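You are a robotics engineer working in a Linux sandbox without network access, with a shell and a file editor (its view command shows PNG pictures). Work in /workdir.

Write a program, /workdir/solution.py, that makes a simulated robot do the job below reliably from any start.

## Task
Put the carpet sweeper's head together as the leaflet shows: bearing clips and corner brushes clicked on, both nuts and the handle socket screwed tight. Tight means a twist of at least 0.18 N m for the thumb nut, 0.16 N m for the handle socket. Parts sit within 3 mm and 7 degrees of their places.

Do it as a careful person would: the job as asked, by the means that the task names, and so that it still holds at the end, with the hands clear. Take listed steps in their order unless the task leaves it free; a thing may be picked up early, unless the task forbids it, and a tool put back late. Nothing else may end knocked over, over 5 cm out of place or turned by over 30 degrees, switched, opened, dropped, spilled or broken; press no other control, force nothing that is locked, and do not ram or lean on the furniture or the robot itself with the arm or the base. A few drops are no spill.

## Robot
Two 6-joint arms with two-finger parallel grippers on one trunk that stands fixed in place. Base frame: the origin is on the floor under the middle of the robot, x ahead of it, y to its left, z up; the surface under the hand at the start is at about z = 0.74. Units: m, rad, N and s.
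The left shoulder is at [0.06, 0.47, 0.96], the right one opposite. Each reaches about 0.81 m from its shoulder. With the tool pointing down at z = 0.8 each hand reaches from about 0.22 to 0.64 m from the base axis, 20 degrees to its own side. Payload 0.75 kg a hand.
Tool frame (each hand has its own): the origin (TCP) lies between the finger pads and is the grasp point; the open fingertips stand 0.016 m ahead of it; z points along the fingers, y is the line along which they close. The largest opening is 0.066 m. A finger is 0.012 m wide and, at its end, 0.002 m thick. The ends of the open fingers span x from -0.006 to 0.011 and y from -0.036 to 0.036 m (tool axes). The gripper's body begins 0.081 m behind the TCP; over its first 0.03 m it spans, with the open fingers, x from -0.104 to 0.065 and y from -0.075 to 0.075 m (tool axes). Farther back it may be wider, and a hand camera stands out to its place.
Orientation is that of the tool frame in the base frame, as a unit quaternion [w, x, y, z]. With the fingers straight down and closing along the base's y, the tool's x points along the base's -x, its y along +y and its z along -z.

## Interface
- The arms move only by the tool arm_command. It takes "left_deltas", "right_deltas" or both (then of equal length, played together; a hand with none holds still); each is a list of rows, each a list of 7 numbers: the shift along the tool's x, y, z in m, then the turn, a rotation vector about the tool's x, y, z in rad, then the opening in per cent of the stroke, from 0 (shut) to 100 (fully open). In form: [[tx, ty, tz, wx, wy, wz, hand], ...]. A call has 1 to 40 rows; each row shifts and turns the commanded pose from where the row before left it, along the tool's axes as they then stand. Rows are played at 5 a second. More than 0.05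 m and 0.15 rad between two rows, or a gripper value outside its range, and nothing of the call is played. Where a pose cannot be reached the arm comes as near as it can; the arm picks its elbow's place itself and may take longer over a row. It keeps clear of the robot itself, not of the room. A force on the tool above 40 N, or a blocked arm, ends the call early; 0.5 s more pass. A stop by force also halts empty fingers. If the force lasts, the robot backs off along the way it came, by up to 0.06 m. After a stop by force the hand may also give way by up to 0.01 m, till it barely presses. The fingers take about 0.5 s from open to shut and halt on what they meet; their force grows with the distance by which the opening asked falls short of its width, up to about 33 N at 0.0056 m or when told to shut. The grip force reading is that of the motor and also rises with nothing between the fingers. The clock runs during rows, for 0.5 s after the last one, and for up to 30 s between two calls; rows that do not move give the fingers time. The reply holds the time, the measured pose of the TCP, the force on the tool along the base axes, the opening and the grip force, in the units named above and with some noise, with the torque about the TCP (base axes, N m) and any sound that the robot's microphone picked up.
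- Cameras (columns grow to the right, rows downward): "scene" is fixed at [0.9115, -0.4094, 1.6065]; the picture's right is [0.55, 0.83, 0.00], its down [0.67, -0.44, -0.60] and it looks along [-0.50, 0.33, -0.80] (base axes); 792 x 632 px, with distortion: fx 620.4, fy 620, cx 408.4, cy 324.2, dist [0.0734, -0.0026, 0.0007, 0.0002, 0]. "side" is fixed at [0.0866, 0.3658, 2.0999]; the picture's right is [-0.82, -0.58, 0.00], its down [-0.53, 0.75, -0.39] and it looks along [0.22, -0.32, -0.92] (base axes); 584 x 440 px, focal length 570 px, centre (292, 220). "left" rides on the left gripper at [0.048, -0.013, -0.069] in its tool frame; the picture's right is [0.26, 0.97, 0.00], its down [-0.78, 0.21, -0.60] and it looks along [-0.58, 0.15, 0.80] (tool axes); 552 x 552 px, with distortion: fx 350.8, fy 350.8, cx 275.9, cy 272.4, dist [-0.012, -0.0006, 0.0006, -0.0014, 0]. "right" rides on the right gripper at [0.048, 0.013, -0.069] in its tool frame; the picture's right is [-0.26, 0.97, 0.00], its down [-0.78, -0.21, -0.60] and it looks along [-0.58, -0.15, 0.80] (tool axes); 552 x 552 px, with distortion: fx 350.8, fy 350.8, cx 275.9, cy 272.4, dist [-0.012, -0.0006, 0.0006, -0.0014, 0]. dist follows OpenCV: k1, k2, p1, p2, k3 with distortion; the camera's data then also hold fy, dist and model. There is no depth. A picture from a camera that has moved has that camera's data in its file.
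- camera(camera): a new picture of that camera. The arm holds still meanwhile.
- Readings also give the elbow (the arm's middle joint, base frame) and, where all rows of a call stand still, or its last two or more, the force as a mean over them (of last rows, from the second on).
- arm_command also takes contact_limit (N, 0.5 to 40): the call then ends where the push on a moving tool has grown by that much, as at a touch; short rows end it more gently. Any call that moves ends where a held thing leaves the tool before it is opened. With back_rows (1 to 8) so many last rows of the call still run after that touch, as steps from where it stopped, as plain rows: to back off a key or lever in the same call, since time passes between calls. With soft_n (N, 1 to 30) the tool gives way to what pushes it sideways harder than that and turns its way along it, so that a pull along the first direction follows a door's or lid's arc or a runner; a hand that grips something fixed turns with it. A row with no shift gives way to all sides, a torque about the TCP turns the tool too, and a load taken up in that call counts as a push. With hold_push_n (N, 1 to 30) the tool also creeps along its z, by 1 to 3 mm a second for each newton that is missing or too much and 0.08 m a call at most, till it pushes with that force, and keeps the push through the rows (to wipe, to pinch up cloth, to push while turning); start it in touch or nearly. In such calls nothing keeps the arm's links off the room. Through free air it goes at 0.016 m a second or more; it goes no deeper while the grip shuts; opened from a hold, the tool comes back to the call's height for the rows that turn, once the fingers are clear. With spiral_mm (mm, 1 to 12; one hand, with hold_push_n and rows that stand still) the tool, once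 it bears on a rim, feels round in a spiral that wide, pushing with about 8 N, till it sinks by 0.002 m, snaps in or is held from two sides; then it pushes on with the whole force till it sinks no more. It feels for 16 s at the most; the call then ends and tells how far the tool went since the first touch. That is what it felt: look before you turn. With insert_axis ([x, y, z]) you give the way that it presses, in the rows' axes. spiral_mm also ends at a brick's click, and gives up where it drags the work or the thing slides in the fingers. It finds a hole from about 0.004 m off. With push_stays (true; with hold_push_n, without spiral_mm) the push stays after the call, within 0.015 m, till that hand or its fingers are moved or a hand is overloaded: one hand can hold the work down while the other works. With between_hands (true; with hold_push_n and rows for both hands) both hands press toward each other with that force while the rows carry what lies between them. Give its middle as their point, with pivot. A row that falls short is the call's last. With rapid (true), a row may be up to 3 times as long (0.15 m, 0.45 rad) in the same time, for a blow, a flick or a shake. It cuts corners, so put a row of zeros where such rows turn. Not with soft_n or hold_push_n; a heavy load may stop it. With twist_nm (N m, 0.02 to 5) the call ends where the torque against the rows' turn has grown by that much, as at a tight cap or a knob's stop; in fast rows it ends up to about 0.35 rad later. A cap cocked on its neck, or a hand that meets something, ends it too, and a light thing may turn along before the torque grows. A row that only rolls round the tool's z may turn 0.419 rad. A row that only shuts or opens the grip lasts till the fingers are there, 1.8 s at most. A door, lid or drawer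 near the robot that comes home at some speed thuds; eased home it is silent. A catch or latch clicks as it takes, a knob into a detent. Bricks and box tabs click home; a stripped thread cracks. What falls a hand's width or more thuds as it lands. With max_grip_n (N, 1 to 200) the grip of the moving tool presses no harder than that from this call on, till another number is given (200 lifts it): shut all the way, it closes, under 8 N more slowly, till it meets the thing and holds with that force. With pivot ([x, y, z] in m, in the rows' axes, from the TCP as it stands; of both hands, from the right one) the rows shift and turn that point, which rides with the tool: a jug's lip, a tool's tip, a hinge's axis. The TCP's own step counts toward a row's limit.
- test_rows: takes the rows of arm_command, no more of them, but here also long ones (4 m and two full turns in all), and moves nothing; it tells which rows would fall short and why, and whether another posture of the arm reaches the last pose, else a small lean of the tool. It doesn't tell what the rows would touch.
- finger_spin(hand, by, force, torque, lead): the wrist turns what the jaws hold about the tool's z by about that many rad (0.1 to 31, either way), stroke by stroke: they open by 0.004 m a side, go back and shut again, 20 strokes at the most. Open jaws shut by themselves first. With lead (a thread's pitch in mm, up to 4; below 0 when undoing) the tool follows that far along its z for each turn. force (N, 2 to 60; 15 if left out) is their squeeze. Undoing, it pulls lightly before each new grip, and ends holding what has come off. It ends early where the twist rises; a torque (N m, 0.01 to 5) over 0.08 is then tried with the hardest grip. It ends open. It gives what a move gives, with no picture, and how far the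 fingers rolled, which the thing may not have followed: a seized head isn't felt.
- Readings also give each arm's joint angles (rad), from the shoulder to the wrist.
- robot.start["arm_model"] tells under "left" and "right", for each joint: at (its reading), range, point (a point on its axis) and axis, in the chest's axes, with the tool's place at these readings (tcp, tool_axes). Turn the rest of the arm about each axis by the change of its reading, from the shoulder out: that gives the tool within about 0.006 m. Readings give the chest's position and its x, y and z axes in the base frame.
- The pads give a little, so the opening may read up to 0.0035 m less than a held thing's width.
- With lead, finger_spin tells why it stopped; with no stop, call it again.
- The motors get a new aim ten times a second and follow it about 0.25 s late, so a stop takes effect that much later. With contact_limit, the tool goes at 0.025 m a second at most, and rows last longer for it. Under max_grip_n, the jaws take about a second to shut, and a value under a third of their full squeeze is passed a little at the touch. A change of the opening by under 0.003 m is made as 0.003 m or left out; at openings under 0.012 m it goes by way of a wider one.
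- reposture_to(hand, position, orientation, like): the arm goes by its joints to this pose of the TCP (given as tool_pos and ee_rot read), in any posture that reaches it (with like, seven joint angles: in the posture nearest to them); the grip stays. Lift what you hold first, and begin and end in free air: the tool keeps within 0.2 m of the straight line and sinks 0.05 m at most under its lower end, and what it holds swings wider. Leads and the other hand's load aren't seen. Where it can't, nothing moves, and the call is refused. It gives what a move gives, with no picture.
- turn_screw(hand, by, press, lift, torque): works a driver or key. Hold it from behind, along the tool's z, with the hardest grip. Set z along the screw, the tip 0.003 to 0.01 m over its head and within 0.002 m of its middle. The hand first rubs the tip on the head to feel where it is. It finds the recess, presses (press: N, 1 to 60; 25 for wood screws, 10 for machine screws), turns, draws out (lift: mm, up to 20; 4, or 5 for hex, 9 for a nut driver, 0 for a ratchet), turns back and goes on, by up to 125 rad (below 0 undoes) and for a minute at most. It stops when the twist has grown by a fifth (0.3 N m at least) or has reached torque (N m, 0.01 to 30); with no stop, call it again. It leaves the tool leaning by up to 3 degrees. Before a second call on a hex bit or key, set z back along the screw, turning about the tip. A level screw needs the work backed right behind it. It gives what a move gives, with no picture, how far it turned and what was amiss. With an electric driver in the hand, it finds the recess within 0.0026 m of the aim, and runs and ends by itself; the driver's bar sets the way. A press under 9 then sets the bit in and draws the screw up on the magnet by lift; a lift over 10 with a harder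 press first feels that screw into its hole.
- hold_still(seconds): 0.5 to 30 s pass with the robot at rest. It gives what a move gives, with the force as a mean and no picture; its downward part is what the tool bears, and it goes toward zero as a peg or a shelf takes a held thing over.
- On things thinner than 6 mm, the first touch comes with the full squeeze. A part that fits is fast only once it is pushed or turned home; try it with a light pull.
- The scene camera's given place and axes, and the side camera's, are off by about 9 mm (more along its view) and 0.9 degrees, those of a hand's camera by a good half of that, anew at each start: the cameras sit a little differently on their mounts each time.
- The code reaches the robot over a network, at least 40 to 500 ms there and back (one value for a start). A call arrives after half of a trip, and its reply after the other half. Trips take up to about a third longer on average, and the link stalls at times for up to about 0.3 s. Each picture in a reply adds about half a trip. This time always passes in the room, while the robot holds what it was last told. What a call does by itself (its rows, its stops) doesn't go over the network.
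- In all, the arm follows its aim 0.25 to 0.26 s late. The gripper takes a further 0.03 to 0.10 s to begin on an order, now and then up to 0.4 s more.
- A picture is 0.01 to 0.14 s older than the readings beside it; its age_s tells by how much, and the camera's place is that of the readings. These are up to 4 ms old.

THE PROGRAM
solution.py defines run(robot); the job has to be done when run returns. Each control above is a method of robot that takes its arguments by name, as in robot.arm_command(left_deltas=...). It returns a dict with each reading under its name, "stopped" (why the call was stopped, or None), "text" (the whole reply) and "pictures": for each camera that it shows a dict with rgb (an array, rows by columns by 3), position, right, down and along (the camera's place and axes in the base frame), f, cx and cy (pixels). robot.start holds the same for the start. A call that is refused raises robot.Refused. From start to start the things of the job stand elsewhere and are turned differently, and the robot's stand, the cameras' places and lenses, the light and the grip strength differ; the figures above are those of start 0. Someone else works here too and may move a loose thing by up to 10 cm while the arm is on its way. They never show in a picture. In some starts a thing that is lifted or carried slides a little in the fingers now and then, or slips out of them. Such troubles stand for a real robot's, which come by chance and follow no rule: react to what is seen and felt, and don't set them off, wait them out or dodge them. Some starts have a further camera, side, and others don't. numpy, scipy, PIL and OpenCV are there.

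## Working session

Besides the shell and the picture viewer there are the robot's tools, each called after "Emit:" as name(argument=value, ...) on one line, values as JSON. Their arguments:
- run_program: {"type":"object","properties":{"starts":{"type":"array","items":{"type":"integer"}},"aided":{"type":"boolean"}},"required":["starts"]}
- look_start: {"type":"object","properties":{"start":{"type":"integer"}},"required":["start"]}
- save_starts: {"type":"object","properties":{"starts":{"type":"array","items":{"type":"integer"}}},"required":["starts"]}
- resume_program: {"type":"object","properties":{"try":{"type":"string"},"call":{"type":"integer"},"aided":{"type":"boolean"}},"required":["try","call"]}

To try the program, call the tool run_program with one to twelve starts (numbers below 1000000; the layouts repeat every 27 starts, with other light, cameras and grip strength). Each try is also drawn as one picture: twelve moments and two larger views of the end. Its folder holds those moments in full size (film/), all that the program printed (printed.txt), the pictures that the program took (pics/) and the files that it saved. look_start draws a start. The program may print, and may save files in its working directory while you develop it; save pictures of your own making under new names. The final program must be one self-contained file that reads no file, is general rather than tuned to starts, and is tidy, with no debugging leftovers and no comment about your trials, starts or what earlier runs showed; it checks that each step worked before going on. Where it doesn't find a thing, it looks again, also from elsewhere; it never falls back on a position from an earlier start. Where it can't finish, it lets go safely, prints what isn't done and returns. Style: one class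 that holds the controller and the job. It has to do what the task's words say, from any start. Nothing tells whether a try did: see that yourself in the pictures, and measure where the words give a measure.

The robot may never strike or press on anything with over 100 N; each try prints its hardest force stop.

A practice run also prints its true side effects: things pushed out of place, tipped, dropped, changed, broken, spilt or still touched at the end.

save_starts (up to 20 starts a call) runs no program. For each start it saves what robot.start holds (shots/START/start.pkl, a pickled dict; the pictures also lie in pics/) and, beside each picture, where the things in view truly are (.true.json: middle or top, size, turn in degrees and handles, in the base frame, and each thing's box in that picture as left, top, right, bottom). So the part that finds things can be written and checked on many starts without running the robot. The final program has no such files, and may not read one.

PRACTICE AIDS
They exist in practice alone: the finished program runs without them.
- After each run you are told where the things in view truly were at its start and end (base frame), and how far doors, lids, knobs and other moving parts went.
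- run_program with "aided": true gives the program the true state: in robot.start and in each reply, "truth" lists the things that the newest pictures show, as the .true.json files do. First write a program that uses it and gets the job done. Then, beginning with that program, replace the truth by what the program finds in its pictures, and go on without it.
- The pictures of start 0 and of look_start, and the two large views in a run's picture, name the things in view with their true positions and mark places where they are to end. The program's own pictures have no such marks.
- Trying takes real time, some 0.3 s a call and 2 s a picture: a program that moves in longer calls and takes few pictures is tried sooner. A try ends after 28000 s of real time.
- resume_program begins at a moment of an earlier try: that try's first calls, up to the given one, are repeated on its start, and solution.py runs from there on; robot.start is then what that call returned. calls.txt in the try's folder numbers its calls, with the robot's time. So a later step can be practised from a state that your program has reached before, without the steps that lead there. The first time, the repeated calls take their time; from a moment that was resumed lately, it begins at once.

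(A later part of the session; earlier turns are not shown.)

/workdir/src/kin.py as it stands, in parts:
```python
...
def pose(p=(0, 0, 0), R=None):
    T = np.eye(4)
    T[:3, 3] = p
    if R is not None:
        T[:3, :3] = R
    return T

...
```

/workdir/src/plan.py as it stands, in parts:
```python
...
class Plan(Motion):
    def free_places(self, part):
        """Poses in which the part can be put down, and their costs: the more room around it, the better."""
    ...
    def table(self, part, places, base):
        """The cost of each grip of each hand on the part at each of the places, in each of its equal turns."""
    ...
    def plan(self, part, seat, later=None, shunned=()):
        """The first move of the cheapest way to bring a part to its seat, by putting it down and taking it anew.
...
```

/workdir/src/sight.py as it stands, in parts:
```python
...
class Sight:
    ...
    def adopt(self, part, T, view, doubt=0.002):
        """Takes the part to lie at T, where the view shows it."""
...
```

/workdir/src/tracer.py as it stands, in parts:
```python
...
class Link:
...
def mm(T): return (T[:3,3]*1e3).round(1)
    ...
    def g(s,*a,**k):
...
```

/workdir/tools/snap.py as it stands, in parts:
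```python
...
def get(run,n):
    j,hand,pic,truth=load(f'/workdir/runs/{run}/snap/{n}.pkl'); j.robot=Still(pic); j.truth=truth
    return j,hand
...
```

```bash
cd /workdir; cat src/seek.py src/sight.py
```

```text
from plan import *

SWEEPS = (0.3, [0.15, 0, -1]), (0.25, [0.3, 0.4, -1]), (0.2, [0, -0.4, -1]), (0.3, [0.4, -0.2, -1]), (0.2, [-0.2, 0.2, -1])


class Missing(Trouble):
    """A part is nowhere to be seen."""


class Seek(Plan):
    def look_at(self, point, distance, along=-UP):
        """A view of the point by the hand that gets there best; None if neither gets one that shows where it is."""
        options = [self.viewpoint(hand, point, distance, unit(along)) for hand in HANDS if not self.load(hand)]
        for cost, hand, q in sorted(options, key=lambda option: option[0]):
            if cost < np.inf:
                self.opening[hand] = OPEN
                with contextlib.suppress(Trouble):
                    self.travel(hand, q)
                    if (view := self.see(hand)).placed:
                        return view

    def reorient(self):
        """Lets each hand that has lost its bearings look at the frame."""
        for hand in [hand for hand in HANDS if hand in self.astray]:
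            point, self.opening[hand] = self.rng.normal(size=3) * [0.03, 0.03, 0], OPEN
            cost, _, q = self.viewpoint(hand, point, 0.3, unit([0.5, -SHOULDER[hand][1], -1]))
            if cost < np.inf:
                self.travel(hand, q)
                self.orient(hand)
            if hand in self.astray:
                raise Trouble(f'the {hand} camera does not find the board')

    def lost(self):
        return [part for part in self.parts if not part.known]

    def examine(self, kind, T):
        """Looks closely, from up to three sides, at where a part of this kind seems to be, and adopts what lies there."""
        radius, point, searches, pool, fallen = SHAPES[kind].radius, T[:3, 3], [], [], self.anyhow
        kinds = sorted({part.kind for part in self.lost() if part.kind == kind or max(radius, part.shape.radius) < 0.035})
        side = np.array([0.8, 0.6 * np.sign(-point[1] - 0.05), 0])
        for enough in (1.3, 1.1, 0.72 if fallen else 0.85):
            view = self.look_at(point, 0.13 + 1.2 * radius, 0.45 * side - UP)
            side = rz(2.2) @ side
            if view is None or not kinds:
                continue
            searches.append(Search(view, self.bodies(), fallen))
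            pool += [(kind, T)] * (kind in kinds) + [(name, found[1]) for name in kinds for found in searches[-1].find(
                name, lambda P: np.linalg.norm((P - point)[..., :2], axis=-1) < radius + 0.025, 2, 3)]
            graded = []
            for name, pose_found in pool:
                fits = [search.grade(name, pose_found, fallen) for search in searches]
                graded.append((np.mean([fit[0] for fit in fits]), name, fits[-1][1]))
            chosen = self.choose(graded, self.lost(), 0.65 if fallen else 0.75)
            if not chosen and len(searches) > 1 or max((entry[0] for entry in graded), default=0) < 0.45:
                return
            for part, (grade, body) in list(chosen.items())[:1]:
                if grade > enough:
                    askew = fallen and lying_flat(part.kind, body.T, 0.0025) is None
                    self.adopt(part, body.T, view, 0.005 if askew else 0.002)
                    return askew and self.look_at(body.T[:3, 3], 0.13 + 1.2 * radius, 0.45 * side - UP)

    def seek(self):
        """Looks over the table for the lost parts; then from other sides, anywhere and in any pose."""
        centre = np.array([-0.1, -0.25, 0]) if self.missed_at is None else self.missed_at * [1, 1, 0]
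        for number, (distance, along) in enumerate(SWEEPS):
            if not self.lost():
                return
            self.anywhere, self.anyhow = self.anywhere or number > 0, self.anyhow or number > 2
            spots, examined = np.mgrid[-0.27:0.3:0.03, -0.63:0.64:0.03, :1].reshape(3, -1).T, []
            spots = spots[self.within(spots)]
            while len(spots) and self.lost():
                first = spots[(np.linalg.norm(spots - centre, axis=1) - 3 * np.minimum(on_mat(spots) + 0.05, 0)).argmin()]
                middle = spots[np.linalg.norm(spots - first, axis=1) < distance / 2].mean(0)
                view = self.look_at(middle, distance, along)
                seen = (np.linalg.norm(spots - middle, axis=1) < 0.06) | np.all(spots == first, axis=1)
                if view:
                    rays, uv = spots + 0.01 * UP - view.T[:3, 3], view.project(spots)
                    hidden = view.cast([body for body in self.bodies() if body.parent in self.arm.values()], rays, -0.006)[0] < 1
                    seen |= ~hidden & np.all(np.abs(uv - view.c) < 0.43 * view.size, axis=1) & (np.linalg.norm(rays, axis=1) < 1.5 * distance)
                    self.take_stock(view, examined)
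                spots = spots[~seen]
        if self.lost():
            raise Missing(f'the {self.lost()[0].kind} is not to be found')

    def take_stock(self, view, examined):
        """Adopts the lost parts that the view shows in their cradles, and examines the others that it may show."""
        pool, loose = [], []
        self.stock(view, pool, self.lost())
        for part, (grade, body) in self.choose(pool, self.lost(), 0.58 if self.anyhow else 0.75).items():
            if any(T is body.local for T in KINDS[part.kind].cradles):
                self.adopt(part, body.T, view, 0.0007)
            elif grade > 0.75 or all(math.dist(body.T[:3, 3], point) > 0.02 for point in examined):
                loose.append(body)
        for body in loose:
            if not any(body.overlaps(part) for part in self.parts if part.known):
                examined.append(body.T[:3, 3])
                self.examine(body.kind, body.T)
from scipy.spatial.transform import Rotation
from belief import *
from vision import *
from models import *
from detect import *

HANDS = ('right', 'left')
LENS = {hand: pose([0.0478, s * 0.0128, -0.0692], rot(rotvec(np.array(
    [[-s * 0.2557, 0.9667, 0], [-0.776, -s * 0.205, -0.5966], [-0.5766, -s * 0.1535, 0.8025]]).T)))
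    for hand, s in zip(HANDS, (1, -1))}


class Sight:
    def __init__(self, robot):
        self.robot, self.reply, self.belief = robot, robot.start, Belief()
        self.focus, self.missed_at, self.anywhere, self.anyhow = None, None, False, False
        self.tint, self.astray = dict.fromkeys(HANDS), set(HANDS)
        self.rng = np.random.default_rng(0)
        reset = self.belief.reset
        self.board = Body('board', np.eye(4), shape=SHAPES['board'])
        place = pose([-0.56, 0.025, -0.748])
        vague = spread([0.07, 0.07, 0.006], [0.003, 0.003, 0.05])
        self.base = reset(Body('base', place), carried(place) @ vague @ carried(place).T)
        self.room = Body('room', np.eye(4), shape=SHAPES['room'])
        self.platform = Body('platform', np.eye(4), self.base, SHAPES['platform'])
        self.frame = reset(Body('frame', np.eye(4), shape=SHAPES['frame']), spread([7e-4, 7e-4, 2e-4], [0.001, 0.001, 0.005]))
        self.arm, self.lens, self.palm, self.fingers = {}, {}, {}, {}
        self.parts = [reset(Part(name), spread(0.1, 1)) for name, kind in KINDS.items() for _ in kind.seats]
        for hand in HANDS:
            arm = self.arm[hand] = reset(Arm(hand, self.base, ik(hand, self.measured(hand))), Arm.DOUBT)
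            self.lens[hand] = reset(Body('lens', LENS[hand], arm), spread([0.0035, 0.0035, 0.006], 0.006))
            self.palm[hand] = Body('palm', np.eye(4), arm, SHAPES['palm'])
            self.fingers[hand] = [Body('finger', np.eye(4), arm, SHAPES[side]) for side in BOTH]
        self.take(robot.start)

    def measured(self, hand):
        return pose(self.reply[hand + '_tool_pos'], quat_matrix(self.reply[hand + '_ee_rot']))

    def listen(self, reply):
        """Counts the clicks that the part in focus makes."""
        if self.focus:
            self.focus.clicks += sum(reply['text'].partition('heard:')[2].count(sound) for sound in ('snap', 'click'))
        return reply

    def take(self, reply):
        """Takes in the readings of a reply."""
        self.reply = self.listen(reply)
        for hand in HANDS:
            self.belief.move(self.arm[hand], ik(hand, self.measured(hand)))
            for finger, side in zip(self.fingers[hand], BOTH):
                finger.local = pose([0, side * reply[hand + '_width'] / 2, 0])
        return reply

    def bodies(self):
        hands = [body for hand in HANDS for body in (*self.fingers[hand], self.palm[hand])]
        return [self.board, self.frame, *(part for part in self.parts if part.known), *hands, self.room, self.platform]

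    def picture(self, hand):
        return View(self.listen(self.robot.camera(camera=hand))['pictures'][hand], self.lens[hand], self.tint[hand])

    def standing_parts(self):
        return [part for part in self.parts if part.known and part.parent not in self.arm.values()]

    def scene(self):
        """The board and all that stands on it as one body, and the other bodies."""
        things = [self.board, self.frame, *self.standing_parts()]
        return Body('scene', np.eye(4), shape=Group(things)), [body for body in self.bodies() if body not in things]

    def align(self, view, body, least=0.3, slack=None, loose=None):
        """Corrects the belief by the body's edges, if enough of them are found; gives their share.

        With slack, the body (or else the loose one) may have been moved by about that much, if that fits clearly better.
        """
        J, others = self.belief.jacobian(body, view.lens), [b for b in self.bodies() if b is not body]
        before = J @ self.belief.P @ J.T + spread(1.5e-4, 0.001)
        step, after, support = view.fit(body, others, before)
        if slack is not None and support is not None:
            share = J[:, self.belief.at[loose or body]]
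            wider = before + share @ slack @ share.T
            moved = view.fit(body, others, wider)
            if (moved[2] or 0) > max(support + (0.12 if loose else 0.04), least):
                self.belief.loosen(loose or body, slack)
                before, (step, after, support) = wider, moved
        if support is not None and support > least:
            self.belief.update(J, before, step, after)
        return support

    def find_lens(self, view, hand):
        """Finds how the camera sits on its mount from the outline of the fingers."""
        shifts = np.mgrid[-12:12.1:1.5, -12:12.1:1.5, -18:18.1:3].reshape(3, -1).T / 1000
        grey, score = cv2.GaussianBlur(view.hue[..., 2], (0, 0), 1.5), 0
        for finger in self.fingers[hand]:
            edges = Edges(view, finger.shape, finger.T, self.fingers[hand], most=60)
            out = edges.normal * np.diff((edges.sides() != DARK) * 1.0, axis=0).T
            uv = view.pixels(edges.X - shifts[:, None])
            score += np.clip(sample(grey, uv + 4 * out) - sample(grey, uv - 4 * out), -0.2, 0.4).sum(1)
        J = self.belief.jacobian(view.lens, self.arm[hand])[:3]
        self.belief.measure(J, shifts[score.argmax()], np.diag([0.002, 0.002, 0.003]) ** 2)
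        for finger in self.fingers[hand]:
            self.align(view, finger)

    def guess_board(self, view, hand, doubt):
        """The step, within a doubt, by which the board agrees best with the colours of its mat and of the frame."""
        uv = view.grid(14)
        uv = uv[np.isinf(view.cast(self.fingers[hand], view.rays(uv))[0])]
        like = np.exp(likeness(sample(view.hue, uv)[:, None], np.arange(12)))
        shares = np.full((3, 12), 0.02)
        shares[0, [TABLE, DARK, MAT]], shares[1, MAT], shares[2, [DARK, MAT]] = (0.6, 0.2, 0.003), 0.8, (0.7, 0.1)
        worth = np.log(like @ shares.T / like.sum(1, keepdims=True) + 0.01)
        centre, width, rays, eye = np.zeros(6), 2 * doubt, view.rays(uv), view.T[:3, 3]
        for count in (1500, 600) + (300,) * 8:
            steps = self.rng.multivariate_normal(centre, width, count)
            R = Rotation.from_rotvec(steps[:, 3:]).as_matrix()
            d, e = rays @ R, (eye - steps[:, None, :3]) @ R
            mat, top = (np.abs(e[..., :2] + d[..., :2] * (z - e[..., 2:]) / np.minimum(d[..., 2:], -0.01) - [x, 0])
                        for x, z in ((-0.06, 0), (0, 0.025)))
            area = np.where((top < (0.098, 0.107)).all(2), 2, (mat < (0.18, 0.44)).all(2))
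            score = worth[np.arange(len(uv)), area].sum(1) / 6 - ((steps @ np.linalg.inv(doubt)) * steps).sum(1) / 2
            best = steps[np.argsort(-score)[:40]]
            centre, width = best.mean(0), 1.3 * np.cov(best.T) + 0.1 * width
        return centre

    def find_board(self, view, hand, least, landmark):
        """Searches a view widely for the scene. If it and a landmark in it agree better than least, the arm is placed anew."""
        J, arm, (scene, others) = self.belief.jacobian(self.board, view.lens), self.arm[hand], self.scene()
        play = J[:, self.belief.at[arm]] @ arm.DOUBT @ J[:, self.belief.at[arm]].T
        doubt = J @ self.belief.P @ J.T + play

        def fit(T):
            for slack in (play / 2 + spread(0.004, 0.01), spread(0.003, 0.015)):
                step, left, support = view.fit(Body('', T, shape=scene.shape), others, slack)
                T = T @ step_of(step)
            rest = [Body('', T, shape=scene.shape), *others]
            if Edges(view, landmark, T, rest).count < 100:
                return 0, T, None
            firm = np.linalg.inv(left) - np.linalg.inv(slack) + np.eye(6)
            return min(support or 0, view.fit(Body('', T, shape=landmark), rest, spread(0.001, 0.005))[2] or 0), T, firm

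        steps = [self.guess_board(view, hand, doubt), np.zeros(6), *self.rng.multivariate_normal(np.zeros(6), doubt, 8)]
        support, T, firm = max((fit(step_of(step)) for step in steps), key=lambda found: found[0])
        if support > least:
            self.belief.loosen(arm, arm.DOUBT / 4)
            self.belief.loosen(self.base, self.shove())
            camera, noise = inv(T) @ view.T, np.linalg.inv(firm) + spread(0.002, 0.005)
            for _ in range(2):
                self.belief.measure(self.belief.jacobian(self.board, view.lens), gap(np.eye(4), view.T @ inv(camera)), noise)
        return support > least

    def orient(self, hand):
        """Takes a picture with a hand of which little is known, and finds from the frame where the hand stands."""
        self.tint[hand] = None
        view = self.picture(hand)
        self.find_lens(view, hand)
        if self.find_board(view, hand, 0.45, self.frame.shape):
            self.align(view, self.board)
            self.align(view, self.frame)
            self.tint[hand] = view.tint
            self.astray.discard(hand)

    def place(self, view, hand):
        """Whether the view agrees with where the hand is thought to stand, if need be after a search."""
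        scene, others = self.scene()
        if Edges(view, scene.shape, scene.T, others).count < 60 or (self.align(view, scene, 1) or 0) > 0.55:
            return True
        agreement = self.align(view, scene, 0.5, self.shove(), self.base) or 0
        return agreement > 0.5 or self.find_board(view, hand, max(0.5, agreement + 0.08), Group([self.board, self.frame])) or agreement > 0.38

    def shove(self):
        """By how much the base may seem to have moved when the board was pushed."""
        return carried(self.base.T) @ spread([0.003, 0.003, 5e-4], [0.001, 0.001, 0.008]) @ carried(self.base.T).T

    def see(self, hand):
        """Takes a picture and corrects the belief by all that it shows."""
        view = self.picture(hand)
        if self.reply[hand + '_width'] > 0.02:
            for finger in self.fingers[hand]:
                self.align(view, finger, 0.45)
        view.placed = self.place(view, hand)
        self.astray = self.astray - {hand} if view.placed else self.astray | {hand}
        if view.placed:
            if (self.align(view, self.board, 0.6) or 1) <= 0.6:
                self.align(view, self.board, 0.4, self.shove(), self.base)
            self.align(view, self.frame, 0.4)
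        for part in sorted((part for part in self.parts if part.known), key=lambda part: -part.shape.radius):
            self.belief.loosen(part, spread(5e-5, 5e-4))
            self.track(view, part)
        return view

    def track(self, view, part):
        """Follows a part in a view. The socket's seams tell which way round it lies."""
        slack = None
        if part.parent in self.arm.values():
            slack = carried(part.local) @ spread([0.003, 2e-4, 0.003], [0.01, 0.12, 0.01]) @ carried(part.local).T
        elif part.threaded:
            slack = spread([3e-4, 3e-4, 0.003], 0.002, part.T)
        elif part is self.focus:
            slack = spread([0.003, 0.003, 0.001], [0.03, 0.03, 0.08], part.T)
        before, part.support = part.support, self.align(view, part, 0.4 if part.parent else 0.48, slack)
        if part.parent in self.arm.values() and (part.support or 1) < max((before or 0) - 0.1, 0.5):
            self.swivel(view, part, slack)
        if (part.support or 0) > 0.48 and not part.parent:
            self.settle(part)
            if part.kind == 'socket':
                turned = part.T @ pose(R=rx(np.pi))
                part.sense += view.seams(part.T) - view.seams(turned)
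                if part.sense < 0:
                    part.local, part.sense = turned, -part.sense
                    self.belief.reset(part, spread(0.001, 0.02))

    def swivel(self, view, part, slack):
        """Looks whether a held part has swung round between the fingers."""
        pinch, others = pose([0.003, 0, 0.012]), [body for body in self.bodies() if body is not part]
        turned = [pinch @ pose(R=ry(angle)) @ inv(pinch) @ part.local for angle in (-0.7, -0.35, 0.35, 0.7)]
        fits = [view.fit(Body('', local, part.parent, part.shape), others, slack) for local in turned]
        (step, _, support), local = max(zip(fits, turned), key=lambda pair: pair[0][2] or 0)
        if (support or 0) > max(part.support + 0.08, 0.5):
            part.local = local @ step_of(step)
            self.belief.reset(part, slack / 4 + spread(1e-4, 0.001))
            part.support = self.align(view, part, 0.4)

    def settle(self, part):
        """A part that seems to lie about flat on the mat or on the table does lie flat there."""
        flat = lying_flat(part.kind, part.T, 0.0025)
        if flat is not None:
            rows = np.kron(np.eye(2), flat[:3, :3])[2:5]
            self.belief.measure(rows @ self.belief.jacobian(part), rows @ gap(part.T, flat), np.diag([2e-4, 0.004, 0.004]) ** 2)

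    def adopt(self, part, T, view, doubt=0.002):
        """Takes the part to lie at T, where the view shows it."""
        if part.kind == 'roller':
            T = T @ pose(R=ry(math.atan2(T[2, 0], T[2, 2])))
        part.parent, part.local, part.known, part.sense = None, T, True, 0.0
        self.belief.reset(part, spread(doubt, min(25, 1 / part.shape.radius) * doubt))
        self.settle(part)
        self.track(view, part)

    def choose(self, pool, lost, least=0.75):
        """Gives each lost part the best of the pool's poses that no other part takes up."""
        chosen = {}
        for grade, kind, T in sorted(pool, key=lambda entry: -entry[0]):
            part = next((part for part in lost if part.kind == kind and part not in chosen), None)
            body = Body(kind, T, shape=SHAPES[kind])
            taken = [other for _, other in chosen.values()] + [other for other in self.parts if other.known]
            if part and grade > least and not any(body.overlaps(other) for other in taken):
                chosen[part] = grade, body
        return chosen

    def within(self, P):
        """Whether points are over the table where parts are laid out; once one was not there, anywhere over it."""
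        x, y, _ = np.moveaxis(apply(inv(self.room.T), P), -1, 0)
        far, left = (np.where(np.abs(y) > 0.27, 0.3, 0.2), 0.66) if self.anywhere else (0.132, 0.46)
        return (x > -0.29) & (x < far) & (y > -0.66) & (y < left) | (on_mat(P) > -0.01)

    def stock(self, view, pool, lost):
        """Adds to the pool where the view may show the lost parts, the large ones first."""
        for large in (True, False):
            kinds = {part.kind for part in lost if (part.shape.radius > 0.04 or part.kind == 'wheel') == large}
            if kinds:
                found = [body for _, body in self.choose(pool, lost).values() if body.kind not in kinds and not large]
                search = Search(view, self.bodies() + found, self.anyhow)
                for kind in sorted(kinds):
                    for cradle in (T for T in KINDS[kind].cradles if view.shows(view.project(T[:3, 3]))):
                        grade, T = search.grade(kind, cradle)
                        if grade > 0.7 + 0.16 * search.fallen and math.dist(T[:3, 3], cradle[:3, 3]) < 0.005:
                            pool.append((grade, kind, T) if KINDS[kind].stands else (grade + 0.3, kind, cradle))
                    for seat in (T for T in KINDS[kind].seats if search.fallen and view.shows(view.project(T[:3, 3]))):
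                        for height in (0, KINDS[kind].entry / 2):
                            grade, T = search.grade(kind, pose([0, 0, height]) @ self.frame.T @ seat)
                            pool.append((grade, kind, T))
                    if self.anywhere or KINDS[kind].stands:
                        pool += [(grade, kind, T) for grade, T in search.find(kind, self.within)]
```

```bash
cd /workdir; cat src/models.py src/tracer.py; cat tools/snap.py | head -50
```

```text
from shapes import *


def mirrored(solids, *axes):
    """The solids together with their mirror images along each of the axes."""
    for k in axes:
        solids = solids + [(corners * np.where(np.arange(3) == k, -1, 1), *rest) for corners, *rest in solids]
    return solids


def frame_solids():
    inner, outer = (70, 73.1), (97, 100)

    def wall(x0, x1, y, bevel):
        side = (x0, 24), (x1, 24), (x0, 32.8), (x1, 32.8), (x0 + 2.1, 34.9), (x1 - bevel, 34.9)
        return solid([(x, v, z) for x, z in side for v in y], DARK)

    quarter = [wall(35.4, 72, inner, 0), wall(35.4, 72, outer, 0), wall(3.4, 28.6, inner, 2.1),
               box((22.1, 24.1), (64, 70), (11.5, 34.9), DARK), box((29, 31), (64, 70), (11.5, 34.9), DARK)]
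    end = [box((72.1, 88), (-100, 100), (10, 34.9), DARK), box((22.5, 72.1), (-70, 70), (10, 11.6), DARK),
           box((88, 91.8), (-103.8, 103.8), (12, 23.9), DARK),
           cylinder(2, (34.9, 60.8), 6.9, DARK, (80, 0)), cylinder(2, (60.8, 95.8), 2.9, STEEL, (80, 0))]
    side = [box((-72.1, 72.1), inner, (10, 24), DARK), box((-72.1, 72.1), outer, (10, 24), DARK),
            wall(-28.6, 28.6, outer, 2.1), box((-88, 88), (100, 103.8), (12, 23.9), DARK),
            box((-86.9, -73.1), (100, 134), (10, 14.8), DARK), cylinder(2, (14.8, 26), 2.8, STEEL, (-80, 127))]
    return mirrored(quarter, 0, 1) + mirrored(end, 0) + mirrored(side, 1)


def board_solids():
    solids = [box((-240, 120), (-440, 440), (-0.4, 0), MAT), box((-240, 120), (-440, 440), (-8, -0.4), WOOD)]
    solids += mirrored([box((93, 101), (-84, 84), (0, 15.8), WOOD)], 0)
    solids += mirrored([box((-65, 65), (105, 113), (0, 15.8), WOOD)], 1)
    for s in BOTH:
        solids += [box((-44, -16), (y + s * 11.5, y + s * 15.5), (0, 28), WOOD) for y in (-220, -278, -336, -394)]
        solids += [box((46, 74), (-310 + s * 69.5, -310 + s * 73.5), (0, 28), WOOD),
                   box((-165, -125), (-60 + s * 45, -60 + s * 55), (0, 9.8), WOOD)]
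        solids += [box((x + t * 2, x + t * 12), (160 + s * 58, 160 + s * 68), (0, 18), WOOD)
                   for x in (-145, -205) for t in BOTH]
    return solids


def pan_solids():
    levels = (17, 66.4, -21), (19, 68.5, 9)
    side = solid([(x - t, s * y, z) for x, y, z in levels for t in (0, 2.5) for s in BOTH], BLUE)
    end = solid([(s * x, y - t, z) for x, y, z in levels for t in (0, 2.5) for s in BOTH], BLUE)
    middle = [box((-17, 17), (-66.4, 66.4), (-23, -21), BLUE), box((-15, 15), (-5.8, 5.8), (-21, 23), BLUE)]
    return middle + mirrored([side], 0) + mirrored([end], 1)


def clip_solids():
    leg = solid([(x, y, z) for x in (4.9, 11) for y, z in ((2, -6.7), (4.4, -6.7), (3.8, -14), (4.4, -14))], YELLOW)
    return [box((-11, 11), (-4.4, 4.4), (-6.7, 14), YELLOW)] + mirrored([leg], 0, 1)


def wheel_solids():
    return [hull(cylinder(1, (-7, 7), 21, DARK), cylinder(1, (-5, 5), 23, DARK)), cylinder(1, (-7.3, 7.3), 16, STEEL),
            cylinder(1, (-11.1, 11.1), 5.3, STEEL), cylinder(1, (-14.5, 14.5), 2.9, STEEL)]


def finger_solids(side):
    tip = [(x, side * y, z) for x, z in ((8.6, 16), (-1.35, 15.1)) for y in (0, 1.5)]
    waist = [(x, side * y, z) for x, z in ((18.2, -34), (-19.6, -34.9)) for y in (5, 23.9)]
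    root = [(x, side * y, z) for x, z in ((27, -47), (30, -55), (26, -64), (-30, -58), (-27, -66)) for y in (6, 27)]
    return [solid(tip + waist, DARK), solid(waist + root, DARK, False),
            box((-25, 24), (side * 3, side * 27), (-82, -60), DARK, False)]


SHAPES = {name: Shape(solids) for name, solids in {
    'board': board_solids(),
    'frame': frame_solids(),
    'roller': [cylinder(1, (-62.3, 62.3), 9, ANY, sharp=False), cylinder(1, (-80, 80), 2.9, STEEL),
               cylinder(1, (-61, 61), 19.8, BRISTLE, sharp=False)] + mirrored([cylinder(1, (78.1, 92), 7.7, DARK)], 1),
    'clip': clip_solids(),
    'wheel': wheel_solids(),
    'pan': pan_solids(),
    'brush': [hull(cylinder(2, (-5, 9.3), 9, CREAM), cylinder(2, (-5, 11), 7.8, CREAM)), cylinder(2, (-11, -5), 17, BRISTLE, sharp=False)],
    'hood': [box((-92.3, 92.3), (-104.3, 104.3), (-24.5, 12), RED), box((-92.6, 92.6), (-17, 17), (12, 24.5), RED)]
            + mirrored([cylinder(2, (24, 24.7), 4, ANY, (80, 0))], 0),
    'yoke': [box((-12, 12), (-92, 92), (-17, -9.3), STEEL), cylinder(2, (-9.3, 2.7), 10.9, STEEL),
             cylinder(2, (2.7, 17), 3.1, STEEL)] + mirrored([cylinder(2, (-10, -9.1), 3.8, ANY, (0, 80))], 1),
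    'nut': [cylinder(2, (-3, 6.8), 13, BRASS), cylinder(2, (-7, -3), 8, BRASS), cylinder(2, (-7.1, 7), 2.9, ANY)],
    'socket': [cylinder(2, (-40, 40), 12.2, DARK), cylinder(2, (-40.2, 0), 4.3, ANY), cylinder(2, (0, 40.2), 8.7, ANY)],
    'palm': [box((-27, 27), (-75, 75), (-112, -81), DARK, False), box((36, 68), (-28, 28), (-100, -62), DARK, False),
             solid([(x, y, z) for x, z in ((-27, -112), (-90, -85), (-111, -125), (-70, -148), (-27, -135)) for y in (-25, 25)], DARK, False),
             box((-30, 30), (-33, 33), (-225, -112), DARK, False)],
    -1: finger_solids(-1),
    1: finger_solids(1),
}.items()}
SHAPES['comb'] = Shape([box((-3.5, 3.5), (-69, 69), (5, 20), GREY), box((-1.5, 1.5), (-57, 57), (-14, 5), ANY, False),
                        *mirrored([box((-1.5, 1.5), (57, 69), (-20, 5), GREY)], 1)], most=18)
SHAPES['room'] = Shape([box((-266, 450), (-665, 665), (-40, -8), TABLE, False), box((-280, -266), (-665, 665), (-40, -8), WOOD, False),
                        solid([(x, y, z) for x, z in ((160, -8), (310, 270), (400, -8)) for y in (-250, 250)], ANY, False),
                        box((-40, 260), (515, 665), (-8, 50), ANY, False), box((-900, 450), (-700, -665), (-8, 900), ANY, False)], 0.03)
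SHAPES['platform'] = Shape([box((-150, 185), (-650, 650), (765, 835), DARK, False)], 0.03)


def on_mat(P):
    """How far inside the mat's edge points lie, as seen from above."""
    board = SHAPES['board']
    return np.minimum(P - board.low, board.high - P)[..., :2].min(-1)


def grips(width, yaw, leans, depths, points=((0, 0, 0),), middle=3.6, cost=0.0):
    """Ways to hold a part, each as the tool's pose in the part's axes, the width held and a cost.

    The fingers close along the part's y turned by yaw, lean about that line by up to so many degrees
    and reach one of the depths beyond one of the points, which lies at this middle along the tool's x.
    The first depth and point are the best.
    """
    turns = [rz(math.radians(yaw)) @ ry(math.radians(180 + lean)) for lean in range(-min(leans, 165), leans + 1, 15)]
    return [(pose((point + R @ [-middle, 0, depth - 16]) / 1000, R), width / 1000, cost + 0.12 * i + math.dist(point, points[0]) / 200)
            for R in turns for i, depth in enumerate(depths) for point in points]


class Kind:
    """What is known of a kind of part; lengths are given in mm and angles in degrees.

    colour: the one to look for. fold: in how many turns about its z it is the same.
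    rests: how it may lie on a flat top, as its tilts about x and y and the turn about the vertical after which
    it looks the same; it may be put down in the first so many (stands) of these ways, if need be to tip over from there.
    seats and cradles: where such parts belong and where they wait. entry: how far above its seat it first meets the rest.
    lean: how far the hand may lean at the seat. rolls: turns about its y after which it is the same, too.
    """

    def __init__(self, colour, fold, rests, stands, seats, entry, lean, holds, cradles=(), rolls=(0,)):
        self.colour, self.stands, self.entry, self.lean = colour, stands, entry / 1000, math.radians(lean)
        self.turns = np.array([pose(R=rz(2 * np.pi * i / fold) @ ry(math.radians(roll))) for roll in rolls for i in range(fold)])
        self.rests = [(rx(math.radians(x)) @ ry(math.radians(y)), period) for x, y, period in rests]
        self.seats, self.cradles = ([pose(np.array(p[:3]) / 1000, rz(math.radians(sum(p[3:])))) for p in ps] for ps in (seats, cradles))
        self.grips, self.widths, self.costs = map(np.array, zip(*holds))


KINDS = {
    'roller': Kind(BRISTLE, 2, [(0, 0, 180)], 0, [(0, 0, 27.5)], 10.5, 30, grips(40, 90, 45, (5,)), [(60, -310, 25)]),
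    'clip': Kind(YELLOW, 2, [(90, 0, 360), (0, 0, 180), (180, 0, 180), (0, 90, 360)], 2, [(0, 71.5, 41.6), (0, -71.5, 41.6)],
                 7.5, 45, grips(22, 90, 180, (6, 2.5, -0.5), [(0, 0, 5)]) + grips(8.8, 0, 135, (4,), [(0, 0, 5)], cost=4)),
    'wheel': Kind(DARK, 2, [(0, 0, 180), (68, 0, 360), (35, 0, 360)], 0, [(x, y, 27) for y in (85, -85) for x in (32, -32)], 13.5, 30,
                  grips(14.6, 0, 0, (-10.5,)) + grips(46, 90, 90, (4, 1), cost=4),
                  [(-30.5, y, 25) for y in (-220, -278, -336, -394)], range(0, 360, 15)),
    'pan': Kind(BLUE, 2, [(0, 0, 180), (0, 94, 360)], 1, [(51.5, 0, 34.6), (-51.5, 0, 34.6)], 23.5, 30,
                grips(11.6, 0, 60, (6,), [(0, 0, 14)])),
    'comb': Kind(GREY, 2, [(0, 0, 180), (0, 87, 360)], 0, [(26.5, 0, 37.8), (-26.5, 0, 37.8)], 17.2, 30,
                 grips(7, 90, 30, (4,), [(0, y, 15) for y in (0, 22, -22)]), [(-145, 160, 22.7), (-205, 160, 22.7)]),
    'brush': Kind(CREAM, 24, [(0, 0, 0), (45, 0, 360), (120, 0, 360), (180, 0, 0)], 3, [(-80, 127, 25.8), (-80, -127, 25.8)],
                  11.5, 15, grips(18, 0, 90, (5, 2), [(0, 0, 4)]) + grips(36, 0, 180, (3,), [(0, 0, -8)], cost=4)),
    'hood': Kind(RED, 2, [(0, 0, 180)], 1, [(0, 0, 51.5)], 35, 45, grips(34, 0, 45, (4, 1.5), [(0, 0, 18)])),
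    'yoke': Kind(STEEL, 2, [(0, 0, 180), (0, 108, 360)], 1, [(0, 0, 93, 90)], 19.8, 15,
                 grips(24, 90, 30, (3,), [(0, 0, -12.5)]), [(-145, -60, 27)]),
    'nut': Kind(BRASS, 24, [(0, 0, 0), (90, 0, 360), (40, 0, 360), (180, 0, 0)], 2, [(80, 0, 90.7), (-80, 0, 90.7)], 12.1, 0,
                grips(26, 0, 180, (3.5,), [(0, 0, 2)], 0)),
    'socket': Kind(DARK, 24, [(90, 0, 360), (0, 0, 0), (180, 0, 0)], 2, [(0, 0, 135.7)], 14.3, 0,
                   grips(24.4, 0, 135, (8,), [(0, 0, z) for z in (15, 28, 0)], 0)),
}


class Part(Body):
    """A part of the sweeper. It is known while its place is, and done once it sits where it belongs."""

    def __init__(self, kind):
        super().__init__(kind, np.eye(4), shape=SHAPES[kind])
        self.known = self.done = False
        self.support, self.threaded, self.sense, self.clicks = None, None, 0.0, 0
"""Development only: traces the job, saves snapshots and checkpoints."""
import pickle, os, time, traceback, io, functools
from work import *
np.set_printoptions(precision=1,suppress=True,linewidth=200)
NAMES={id(s):k for k,s in SHAPES.items()}
class P(pickle.Pickler):
    def persistent_id(s,o):
        if isinstance(o,Shape): return ('s',NAMES[id(o)])
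        if isinstance(o,Link): return ('r',0)
class U(pickle.Unpickler):
    def find_class(s,m,n):
        return super().find_class(m,n)
    def persistent_load(s,p): return SHAPES[p[1]] if p[0]=='s' else None
def dump(o,f): P(open(f,'wb')).dump(o)
def load(f):
    r=U(open(f,'rb')).load(); j=r[0]
    j.anywhere=getattr(j,'anywhere',j.missed_at is not None); j.anyhow=getattr(j,'anyhow',j.anywhere)
    if not hasattr(j,'tint'):
        j.tint,j.astray=dict.fromkeys(HANDS),set()
        for h,n in zip(HANDS,(3,4)): j.tint[h]=View(U(open(os.path.dirname(f)+f'/{n}.pkl','rb')).load()[2]['pictures'][h],None).tint
    return r
G=dict(n=0,t=0,depth=0,out=None,snap=True,truth={},job=None)
def say(*a):
    if G['out']: print(f"{G['n']:4d} {G['t']:5.0f} "+' '*G['depth'],*a,file=G['out'],flush=True)
STD=('stops so far','time','left_','right_','chest','left joints','right joints')
class Link:
    def __init__(s,robot): s.robot=robot; s.start=robot.start; s.Refused=robot.Refused
    def __getattr__(s,name):
        def call(**kw):
            if time.time()>G.get('end',1e99): raise KeyboardInterrupt('real time')
            r=getattr(s.robot,name)(**kw); G['n']+=1; G['t']=r.get('time',G['t'])
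            G['truth']=r.pop('truth',None) or G['truth']
            if name=='camera': G['pic']=r
            else:
                r.pop('pictures',None)
                if G['job'] and name=='arm_command' and not r['stopped']: pickle.dump([(h,G['job'].aim[h].copy(),{k[len(h)+1:]:v for k,v in r.items() if k.startswith(h)}) for h in HANDS if h+'_deltas' in kw],open('mech.pkl','ab'))
                ex=[l for l in r['text'].split('\n') if not l.startswith(STD)]
                if ex: say('!!',name,' | '.join(ex)[:420].replace('; the commanded pose is now the measured one',''),*[(r[h+'_moment'],r[h+'_width']) for h in HANDS if h+'_deltas' in kw and 'twist_nm' in kw])
                if name=='finger_spin': say('spin',{k:kw[k] for k in kw if k!='hand'},*[np.array(r[kw['hand']+k]).round(n).tolist() for k,n in (('_tool_pos',4),('_force',0),('_moment',2),('_width',4),('_joint angles',2))],r['stopped'])
            return r
        return call
def mm(T): return (T[:3,3]*1e3).round(1)
def deg(R): return np.degrees(rotvec(R[:3,:3])).round(1)
def tilt(T): return round(math.degrees(math.acos(min(1,abs(T[2,2])))))
def seat_error(j,p):
    k=KINDS[p.kind]; M=inv(j.frame.T)@p.T
    S=min((S@t for S in k.seats for t in k.turns),key=lambda S:math.dist(S[:3,3],M[:3,3])*50+np.linalg.norm(gap(S,M)[3:]))
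    return f'{(M[:3,3]-S[:3,3])*1e3} {deg(M[:3,:3]@S[:3,:3].T)}'
def brief(a):
    if isinstance(a,Part): return a.kind if not a.known else f'{a.kind}@{mm(a.T).round()}t{tilt(a.T)}'
    if isinstance(a,Move): return f'{a.hand[0]}>{mm(a.goal).round()}'+('SEAT' if a.seat is not None else '')
    if isinstance(a,np.ndarray): return str(mm(a).round() if a.shape==(4,4) else (a*1e3).round())
    if isinstance(a,float): return f'{a:.4f}'
    return '' if callable(a) or isinstance(a,(View,Body)) else str(a)
def traced(name,before=True,after=None):
    f=getattr(Job,name)
    def g(s,*a,**k):
        if before: say(name,*map(brief,a))
        G['depth']+=before; t=time.process_time()
        try: r=f(s,*a,**k)
        except Trouble as e:
            if not getattr(e,'told',0):
                say('TROUBLE',e); e.told=1; G['setbacks']=G.get('setbacks',99)-1
                if G['setbacks']<0: raise KeyboardInterrupt('too many')
            raise
        finally: G['depth']-=before
        if after: after(s,r,time.process_time()-t,*a)
        return r
    setattr(Job,name,g)
def seen(s,v,t,hand):
    p=s.load(hand) or getattr(s,'focus',None); txt=''
    if p is not None and p.known:
        txt=f'{p.kind} s{p.support or 0:.2f} '
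        near=min(math.dist(S[:2,3],p.T[:2,3]) for S in KINDS[p.kind].seats)<.012
        txt+='err '+seat_error(s,p) if near else f'{mm(p.T)} t{tilt(p.T)}'
        if p.parent in s.arm.values(): txt+=f' in hand {mm(p.local)}'
    low=[f'{q.kind}:{q.support:.2f}' for q in s.parts if q.known and q.support is not None and q.support<.45 and q is not p]
    say('see',hand[0],'' if v.placed else 'UNPLACED',f"S{G.pop('scene',0) or 0:.2f} b{G.get('board') or 0:.2f} f{G.get('frame') or 0:.2f}",txt,*low)
def aligned(s,r,t,view,body,*a): G[body.kind]=r
def moved(s,r,t,hand,T,*a):
    say('shift',hand[0],'miss',(s.arm[hand].T[:3,3]-T[:3,3])*1e3,'F',np.array(s.reply[hand+'_force']).round(),'w%.1f'%(s.reply[hand+'_width']*1e3),seat_error(s,p) if (p:=s.load(hand)) and min(math.dist(S[:2,3],p.T[:2,3]) for S in KINDS[p.kind].seats)<.012 else '')
def hook():
    for n in ('pick','put','insert','release','clear_way','tidy','install','seek','examine','adopt','screw','thread','withdraw','put_away','touch','fasten','feel','engage'):
        if hasattr(Job,n): traced(n)
    traced('plan',False,lambda s,m,t,p,*a:(say('plan',brief(p),*([brief(m),'lean',tilt(p.T@m.grip),tilt(m.goal@m.grip),'goal tilt',tilt(m.goal)] if m else ['NONE']),'cpu %.1f'%t)))
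    traced('see',False,seen); traced('align',False,aligned); traced('shift',False,moved)
    traced('press',False,lambda s,f,t,h,T,F:say('pressed',h[0],F,'felt %.0f'%f)); traced('stroke',False,lambda s,f,t,p,firm:say('stroke','FIRM'*firm,f,seat_error(s,p),'s%.2f'%(p.support or 0),[(x['centre'],x['yaw']) for x in G['truth'] if 'nut' in x['name']]))
    traced('wrench',False,lambda s,f,t,h,p:say('twist %.2f'%f,s.reply[h+'_width']))
    traced('roll',False,lambda s,f,t,h,a,*r:a>WOUND and say('roll',f,s.reply[h+'_force'],s.reply[h+'_moment'],'q6 %.2f'%s.arm[h].q[5],'w',s.reply[h+'_width'],s.reply[h+'_gripper_force']))
    traced('grip',False,lambda s,w,t,h,o:say('grip',h[0],'%.1f -> %.1f'%(o*1e3,w*1e3)))
    traced('swivel',False,lambda s,r,t,v,p,*a:say('swivel',p.kind,'%.2f'%(p.support or 0),deg(p.local)))
    traced('find_board',False,lambda s,r,t,v,h,*a:say('find_board',h,r,'cpu %.1f'%t))
    traced('choose',False,lambda s,c,t,*a:G.update(chosen=c))
    traced('stock',False,lambda s,c,t,v,pool,lost,*a:say('stock cpu %.1f'%t,*[f'{p.kind}{mm(b.T).round()}:{g:.2f}' for p,(g,b) in s.choose(pool,lost).items()]))
    pic=Job.picture
    def picture(s,hand):
        v=pic(s,hand)
        if G['snap'] and G['out']: dump((s,hand,G['pic'],G['truth']),f"snap/{G['n']}.pkl")
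        return v
    Job.picture=picture
def dropper(job,kinds):
    travel=Job.travel; dropped=set(); rng=np.random.default_rng(int(os.getcwd().split('start')[-1].split('_')[0]))
    def t(s,hand,goal):
        p=s.load(hand)
        if p and id(p) not in dropped and p.kind in kinds and G.get('step',0)>=3:
            dropped.add(id(p)); path=s.route(hand,goal); k=int(rng.integers(3,max(4,int(.7*len(path)))))
            s.drive({hand:path[:k]},learn=0); say('DROP',brief(p),k,len(path))
            s.grip(hand,min(OPEN,s.held+.008)); s.robot.hold_still(seconds=.5); s.grip(hand,0)
            raise Trouble('dropped')
        return travel(s,hand,goal)
    Job.travel=t
GROUPS=[(4,5,6),(7,8,9,10),(11,12,13,14),(15,16,17,5),(18,19,20,22),(6,7,11,15)]
def session(robot,resume=None,until=99,extra=None,snap=True,skip=(),minutes=45,setbacks=4,drops=False):
    if isinstance(drops,(tuple,list)): drops=int(os.getcwd().split('start')[-1].split('_')[0]) in drops
    if drops:
        g=GROUPS[int(os.getcwd().split('start')[-1].split('_')[0])%6]; skip=[i for i in range(4,23) if i not in g]; until=30
    G['end']=time.time()+60*minutes; G['setbacks']=setbacks
    hook(); G['out']=open('trace.txt','w'); G['snap']=snap; os.makedirs('snap',exist_ok=True); link=Link(robot); first=0
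    if resume:
        X=int(os.getcwd().split('start')[-1].split('_')[0]); run,step=resume[X] if isinstance(resume,dict) else resume
        job,first,G['n']=load(f'/workdir/runs/{run:03d}_start{X}/snap/step{step}.pkl'); job.robot=link
    else: job=Job(link)
    G['job']=job
    if drops: dropper(job,list(KINDS))
    for p in job.parts: p.clicks=getattr(p,'clicks',0); p.threaded=getattr(p,'threaded',None)
    try:
        for i,(f,*a) in enumerate(job.steps()):
            if first<=i<until and i+1 not in skip:
                G['step']=i
                if drops:
                    G['setbacks']=setbacks
                    try: ok=job.persist(f,*a)
                    except KeyboardInterrupt as e:
                        if 'real' in str(e): raise
                        ok=False
                    if not ok:
                        say('== FAILED step',i+1); G['setbacks']=setbacks; job.withdraw()
                        job.parts=[p for p in job.parts if p.known]
                        for p in job.parts:
                            if p.kind==a[0] and not p.done and p is job.focus: p.done=True
                else: assert job.persist(f,*a)
                dump((job,i+1,G['n']),f'snap/step{i+1}.pkl'); say('== step',i+1,'call',G['n'])
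        if extra: extra(job)
        if until>50: job.finish(); say('== finished')
    except BaseException:
        say(' | '.join(l.strip()[-70:] for l in traceback.format_exc().split('\n') if 'tracer' not in l and '^' not in l and 'f(s,*a' not in l)[-600:])
"""snap.py [-c kind] [-n cols] [-s size] run:call ... : replays see() on snapshots and draws the belief."""
import sys; sys.path[:0]=['/workdir/src','/workdir/tools']
from tracer import *
from draw import *
class Still:
    def __init__(s,r): s.r=r
    def camera(s,camera): return s.r
def get(run,n):
    j,hand,pic,truth=load(f'/workdir/runs/{run}/snap/{n}.pkl'); j.robot=Still(pic); j.truth=truth
    return j,hand
def name(a):
    run,n=a.split(':'); r,s=run.split('_'); return f'{int(r):03d}_start{s}',n
def crop(v,bodies,others,P,r,size,gamma=.65):
    u=v.project(P); k=r*v.f[0]/math.dist(P,v.T[:3,3]); u=np.clip(u,k,552-k) if k<276 else np.array([276,276]); k=min(k,276)
    return cv2.resize(overlay(v,bodies,others,s=size/2/k,crop=(u[0]-k,u[1]-k,u[0]+k,u[1]+k),gamma=gamma),(size,size))
if __name__=='__main__':
    import argparse; ap=argparse.ArgumentParser(); ap.add_argument('-c'); ap.add_argument('-n',type=int,default=3); ap.add_argument('-s',type=int,default=440); ap.add_argument('-z',type=float,default=1.5); ap.add_argument('-r',action='store_true'); ap.add_argument('-g',type=float,default=.65); ap.add_argument('a',nargs='+'); A=ap.parse_args()
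    ims=[];lab=[]
    for a in A.a:
        run,ns=name(a)
        for n in ns.split(','):
            j,h=get(run,n); v=j.see(h); B=[b for b in j.bodies() if b.kind not in('room','platform','palm')]; D=[] if A.r else B
            if A.c:
                p=j.load(h) or j.focus if A.c=='focus' else min((p for p in j.parts if p.kind==A.c and p.known),key=lambda p:np.abs(v.project(p.T[:3,3])-276).max())
                ims.append(crop(v,D,j.bodies(),p.T[:3,3],p.shape.radius*A.z,A.s,A.g))
            else: ims.append(overlay(v,D,j.bodies(),s=A.s/552,gamma=A.g))
            lab.append(f'{run[8:]}:{n}')
    mosaic(ims,min(A.n,len(ims)),'/workdir/v/a.png',lab)
```

```bash
cd /workdir; cat tools/tr.sh; W=170 tools/tr.sh 45_237 845 900 | head -70; python tools/snap.py -n 2 -s 552 45_237:890
```

```text
#!/bin/bash
# tr.sh run_start [from-call] [to-call] : compact trace
r=$(printf "%03d" ${1%_*}); awk -v a=${2:-0} -v b=${3:-99999} '$1>=a && $1<=b' /workdir/runs/${r}_start${1#*_}/trace.txt | grep -v "the hardest at [0-9]* N$" | sed 's/  */ /g; s/\[ /[/g; s/\. / /g; s/\.\]/]/g; s/^ //' | cut -c1-${W:-190}
845 1550 grip r 40.0 -> 40.5
846 1552 shift r miss [0.6 1.6 2.5] F [-14 -8 -1] w40.5 
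848 1553 see r S0.71 b0.74 f0.55 
848 1553 stroke FIRM False [0.6 -0.2 -0.1] [-0.1 -0.5 -3.9] s0.72 [([0.531, -0.16, 0.839], 154.0)]
849 1556 shift r miss [1.1 0.6 4.4] F [-2 -2 -4] w40.5 
849 1556 == step 20 call 849
849 1556 install nut [-80 0 91]
849 1556 plan nut@[-157 61 7]t0 r>[-80 -0 91]SEAT lean 0 0 goal tilt 0 cpu 0.5
849 1556 thread nut@[-157 61 7]t0 r>[-80 -0 91]SEAT
849 1556 pick nut@[-157 61 7]t0 r>[-80 -0 91]SEAT
852 1564 see r S0.63 b0.68 f0.53 nut s0.72 [-157.3 60.1 7.3] t0
853 1567 shift r miss [0.6 0.5 -0.1] F [1 2 3] w40.5 
854 1567 see r S0.56 b0.58 f0.44 nut s0.72 [-157.4 60.4 7.4] t0
855 1569 shift r miss [-0.1 -1.3 -0.9] F [-1 0 3] w40.5 
856 1569 see r S0.62 b0.59 f0.62 nut s0.69 [-157.4 60.5 7.3] t0
857 1571 shift r miss [-0.5 -0.4 -1.2] F [-3 -4 3] w40.5 
858 1571 see r S0.57 b0.56 f0.62 nut s0.70 [-157.4 60.6 7.2] t0
859 1573 shift r miss [0.1 0.4 2.1] F [3 5 -5] w40.5 
860 1573 see r S0.60 b0.56 f0.66 nut s0.72 [-157.4 60.5 7.4] t0
861 1576 shift r miss [-0 0.1 1.9] F [1 2 2] w40.5 
862 1576 see r S0.54 b0.61 f0.50 nut s0.73 [-157.9 60 7.4] t0
863 1578 grip r 0.0 -> 21.1
864 1580 shift r miss [0.2 0.3 -0.4] F [0 -0 -6] w21.1 
866 1588 !! reposture_to heard: thud | stopped (right hand): the held thing left the tool
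867 1588 see r S0.75 b0.70 f0.00 nut s0.00 err [0.7 0.7 24.8] [0.1 0.2 -5.5] in hand [-3.4 -0 13.4]
868 1590 shift r miss [-0.5 -0.4 -3.9] F [2 2 4] w0.0 [-0.5 -0.5 11.2] [-0.5 0.1 -5.4]
869 1590 swivel nut 0.17 [-89.9 155.8 -0.1]
869 1590 see r S0.76 b0.71 f0.00 nut s0.17 err [-0.4 -0.6 11 ] [-0.5 0.1 -5.4] in hand [-3.4 -0 13.4]
870 1592 shift r miss [-0.3 -0.4 -1.6] F [4 4 -3] w0.0 [-0.3 -0.4 13.5] [-0.2 0 -5.4]
871 1592 swivel nut 0.13 [-89.9 155.8 -0.1]
871 1592 see r S0.73 b0.69 f0.00 nut s0.13 err [-0.2 -0.2 14 ] [-0.2 0 -5.4] in hand [-3.4 -0 13.4]
871 1592 feel right nut@[-81 -0 105]t0 [-80 0 91] 0.0126 0.0010
873 1600 see r S0.74 b0.70 f0.00 nut s0.00 err [-0.6 -1.1 7.1] [-0.2 0 -5.4] in hand [-3.4 -0 13.4]
873 1600 engage nut@[-81 -1 98]t0 r>[-80 -0 91]SEAT
873 1600 grip r 0.0 -> 0.0
874 1602 TROUBLE the nut was missed
874 1602 withdraw
876 1605 grip r 8.0 -> 8.2
877 1607 shift r miss [-0.2 0.3 0.7] F [-0 -1 -5] w8.2 
878 1608 seek
878 1608 install nut [-80 0 91]
878 1608 screw nut@[-81 -1 98]t0
881 1611 see r S0.65 b0.77 f0.00 nut:0.15
881 1611 TROUBLE the nut is off its stud
881 1611 withdraw
883 1614 seek
886 1618 see r S0.75 b0.72 f0.63 
886 1618 stock cpu 0.4 nut[-182 56 7]:1.78
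886 1618 examine nut [-182 56 7]
890 1633 see l S0.75 b0.69 f0.68 
890 1633 adopt nut [-182 57 7] 0.0020
890 1633 install nut [-80 0 91]
890 1633 plan nut@[-182 56 7]t0 NONE cpu 0.5
890 1633 clear_way nut@[-182 56 7]t0 [-80 0 91]
890 1633 plan nut@[-182 56 7]t0 NONE cpu 0.5
893 1639 see r S0.62 b0.67 f0.00 
894 1642 shift r miss [-0.3 -0.6 -0.5] F [2 -0 4] w41.1 
895 1642 see r S0.61 b0.66 f0.00 
896 1645 shift r miss [0 -0.4 0.1] F [2 -0 3] w41.1 
897 1645 see r S0.68 b0.68 f0.00 
900 1652 see l S0.70 b0.74 f0.00 
```

View /workdir/v/a.png

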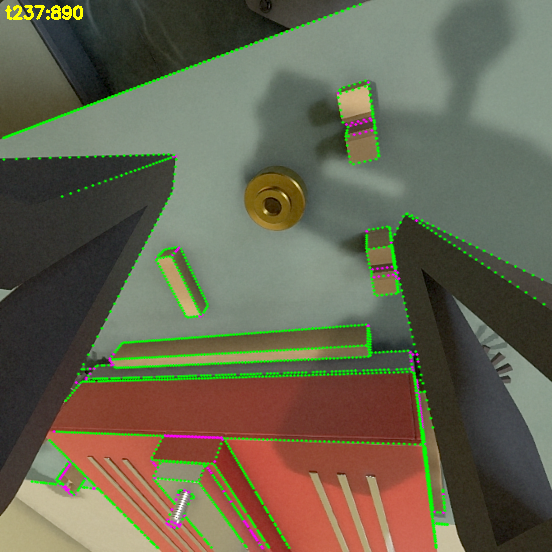

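```bash
cd /workdir; cat > /tmp/p1.py <<'E'
import sys; sys.path[:0]=['/workdir/src','/workdir/tools']
from snap import *
j,h=get('045_start237','890'); v=j.see(h)
p=[p for p in j.parts if p.kind=='nut' and not p.done][0]
T=pose([-.182,.0565,.0068],rx(np.pi)); j.adopt(p,T,v); print(mm(p.T),p.T[2,2],p.support,p.threaded)
k=KINDS['nut']
c=j.table(p,p.T[None],j.base.T)
print(np.isfinite(c).sum((0,2)))
print([round(math.degrees(math.acos(-g[2,2]))*np.sign(g[0,2])) for g in k.grips])
places,fees=j.free_places(p); print(len(places))
c2=j.table(p,places,j.base.T); side=np.abs(places[:,2,2])<.5
print(np.isfinite(c2[side]).sum((0,2)));print(np.isfinite(c2[~side]).sum((0,2)))
print(j.plan(p,k.seats[1]))
print(mm(inv(j.base.T)@p.T))
E
python /tmp/p1.py
```

```text
[-181.8   56.5    7. ] -0.9999999795900016 0.7232711574596422 None
[[15 13  0  0  0  0  0  0  0  0  0  0  0  0  0  0  0  0  0  0  0  0  0 22]
 [ 4  5  0  0  0  0  0  0  0  0  0  0  0  0  0  0  0  0  0  0  0  0  0  0]]
[165, 150, 135, 120, 105, 90, 75, 60, 45, 30, 15, 0, -15, -30, -45, -60, -75, -90, -105, -120, -135, -150, -165, -180]
1632
[[   0    0  711  873  928 1100 1135 1200 1156    0    0    0    0    0  686  882  925 1086 1105 1195 1160    0    0    0]
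 [   0    0  672  812 1014 1083 1057  896  818    0    0    0    0    0  663  790 1008 1081 1048  939  835    0    0    0]]
[[   0    0    0    0    0    0    0    0    0 3769 4059 4764 4832 5065 5054    0    0    0    0    0    0    0    0    0]
 [   0    0    0    0    0    0    0    0    0 4233 5315 5646 5407 4603 4046    0    0    0    0    0    0    0    0    0]]
None
[271.6 -72.7 753.5]
```

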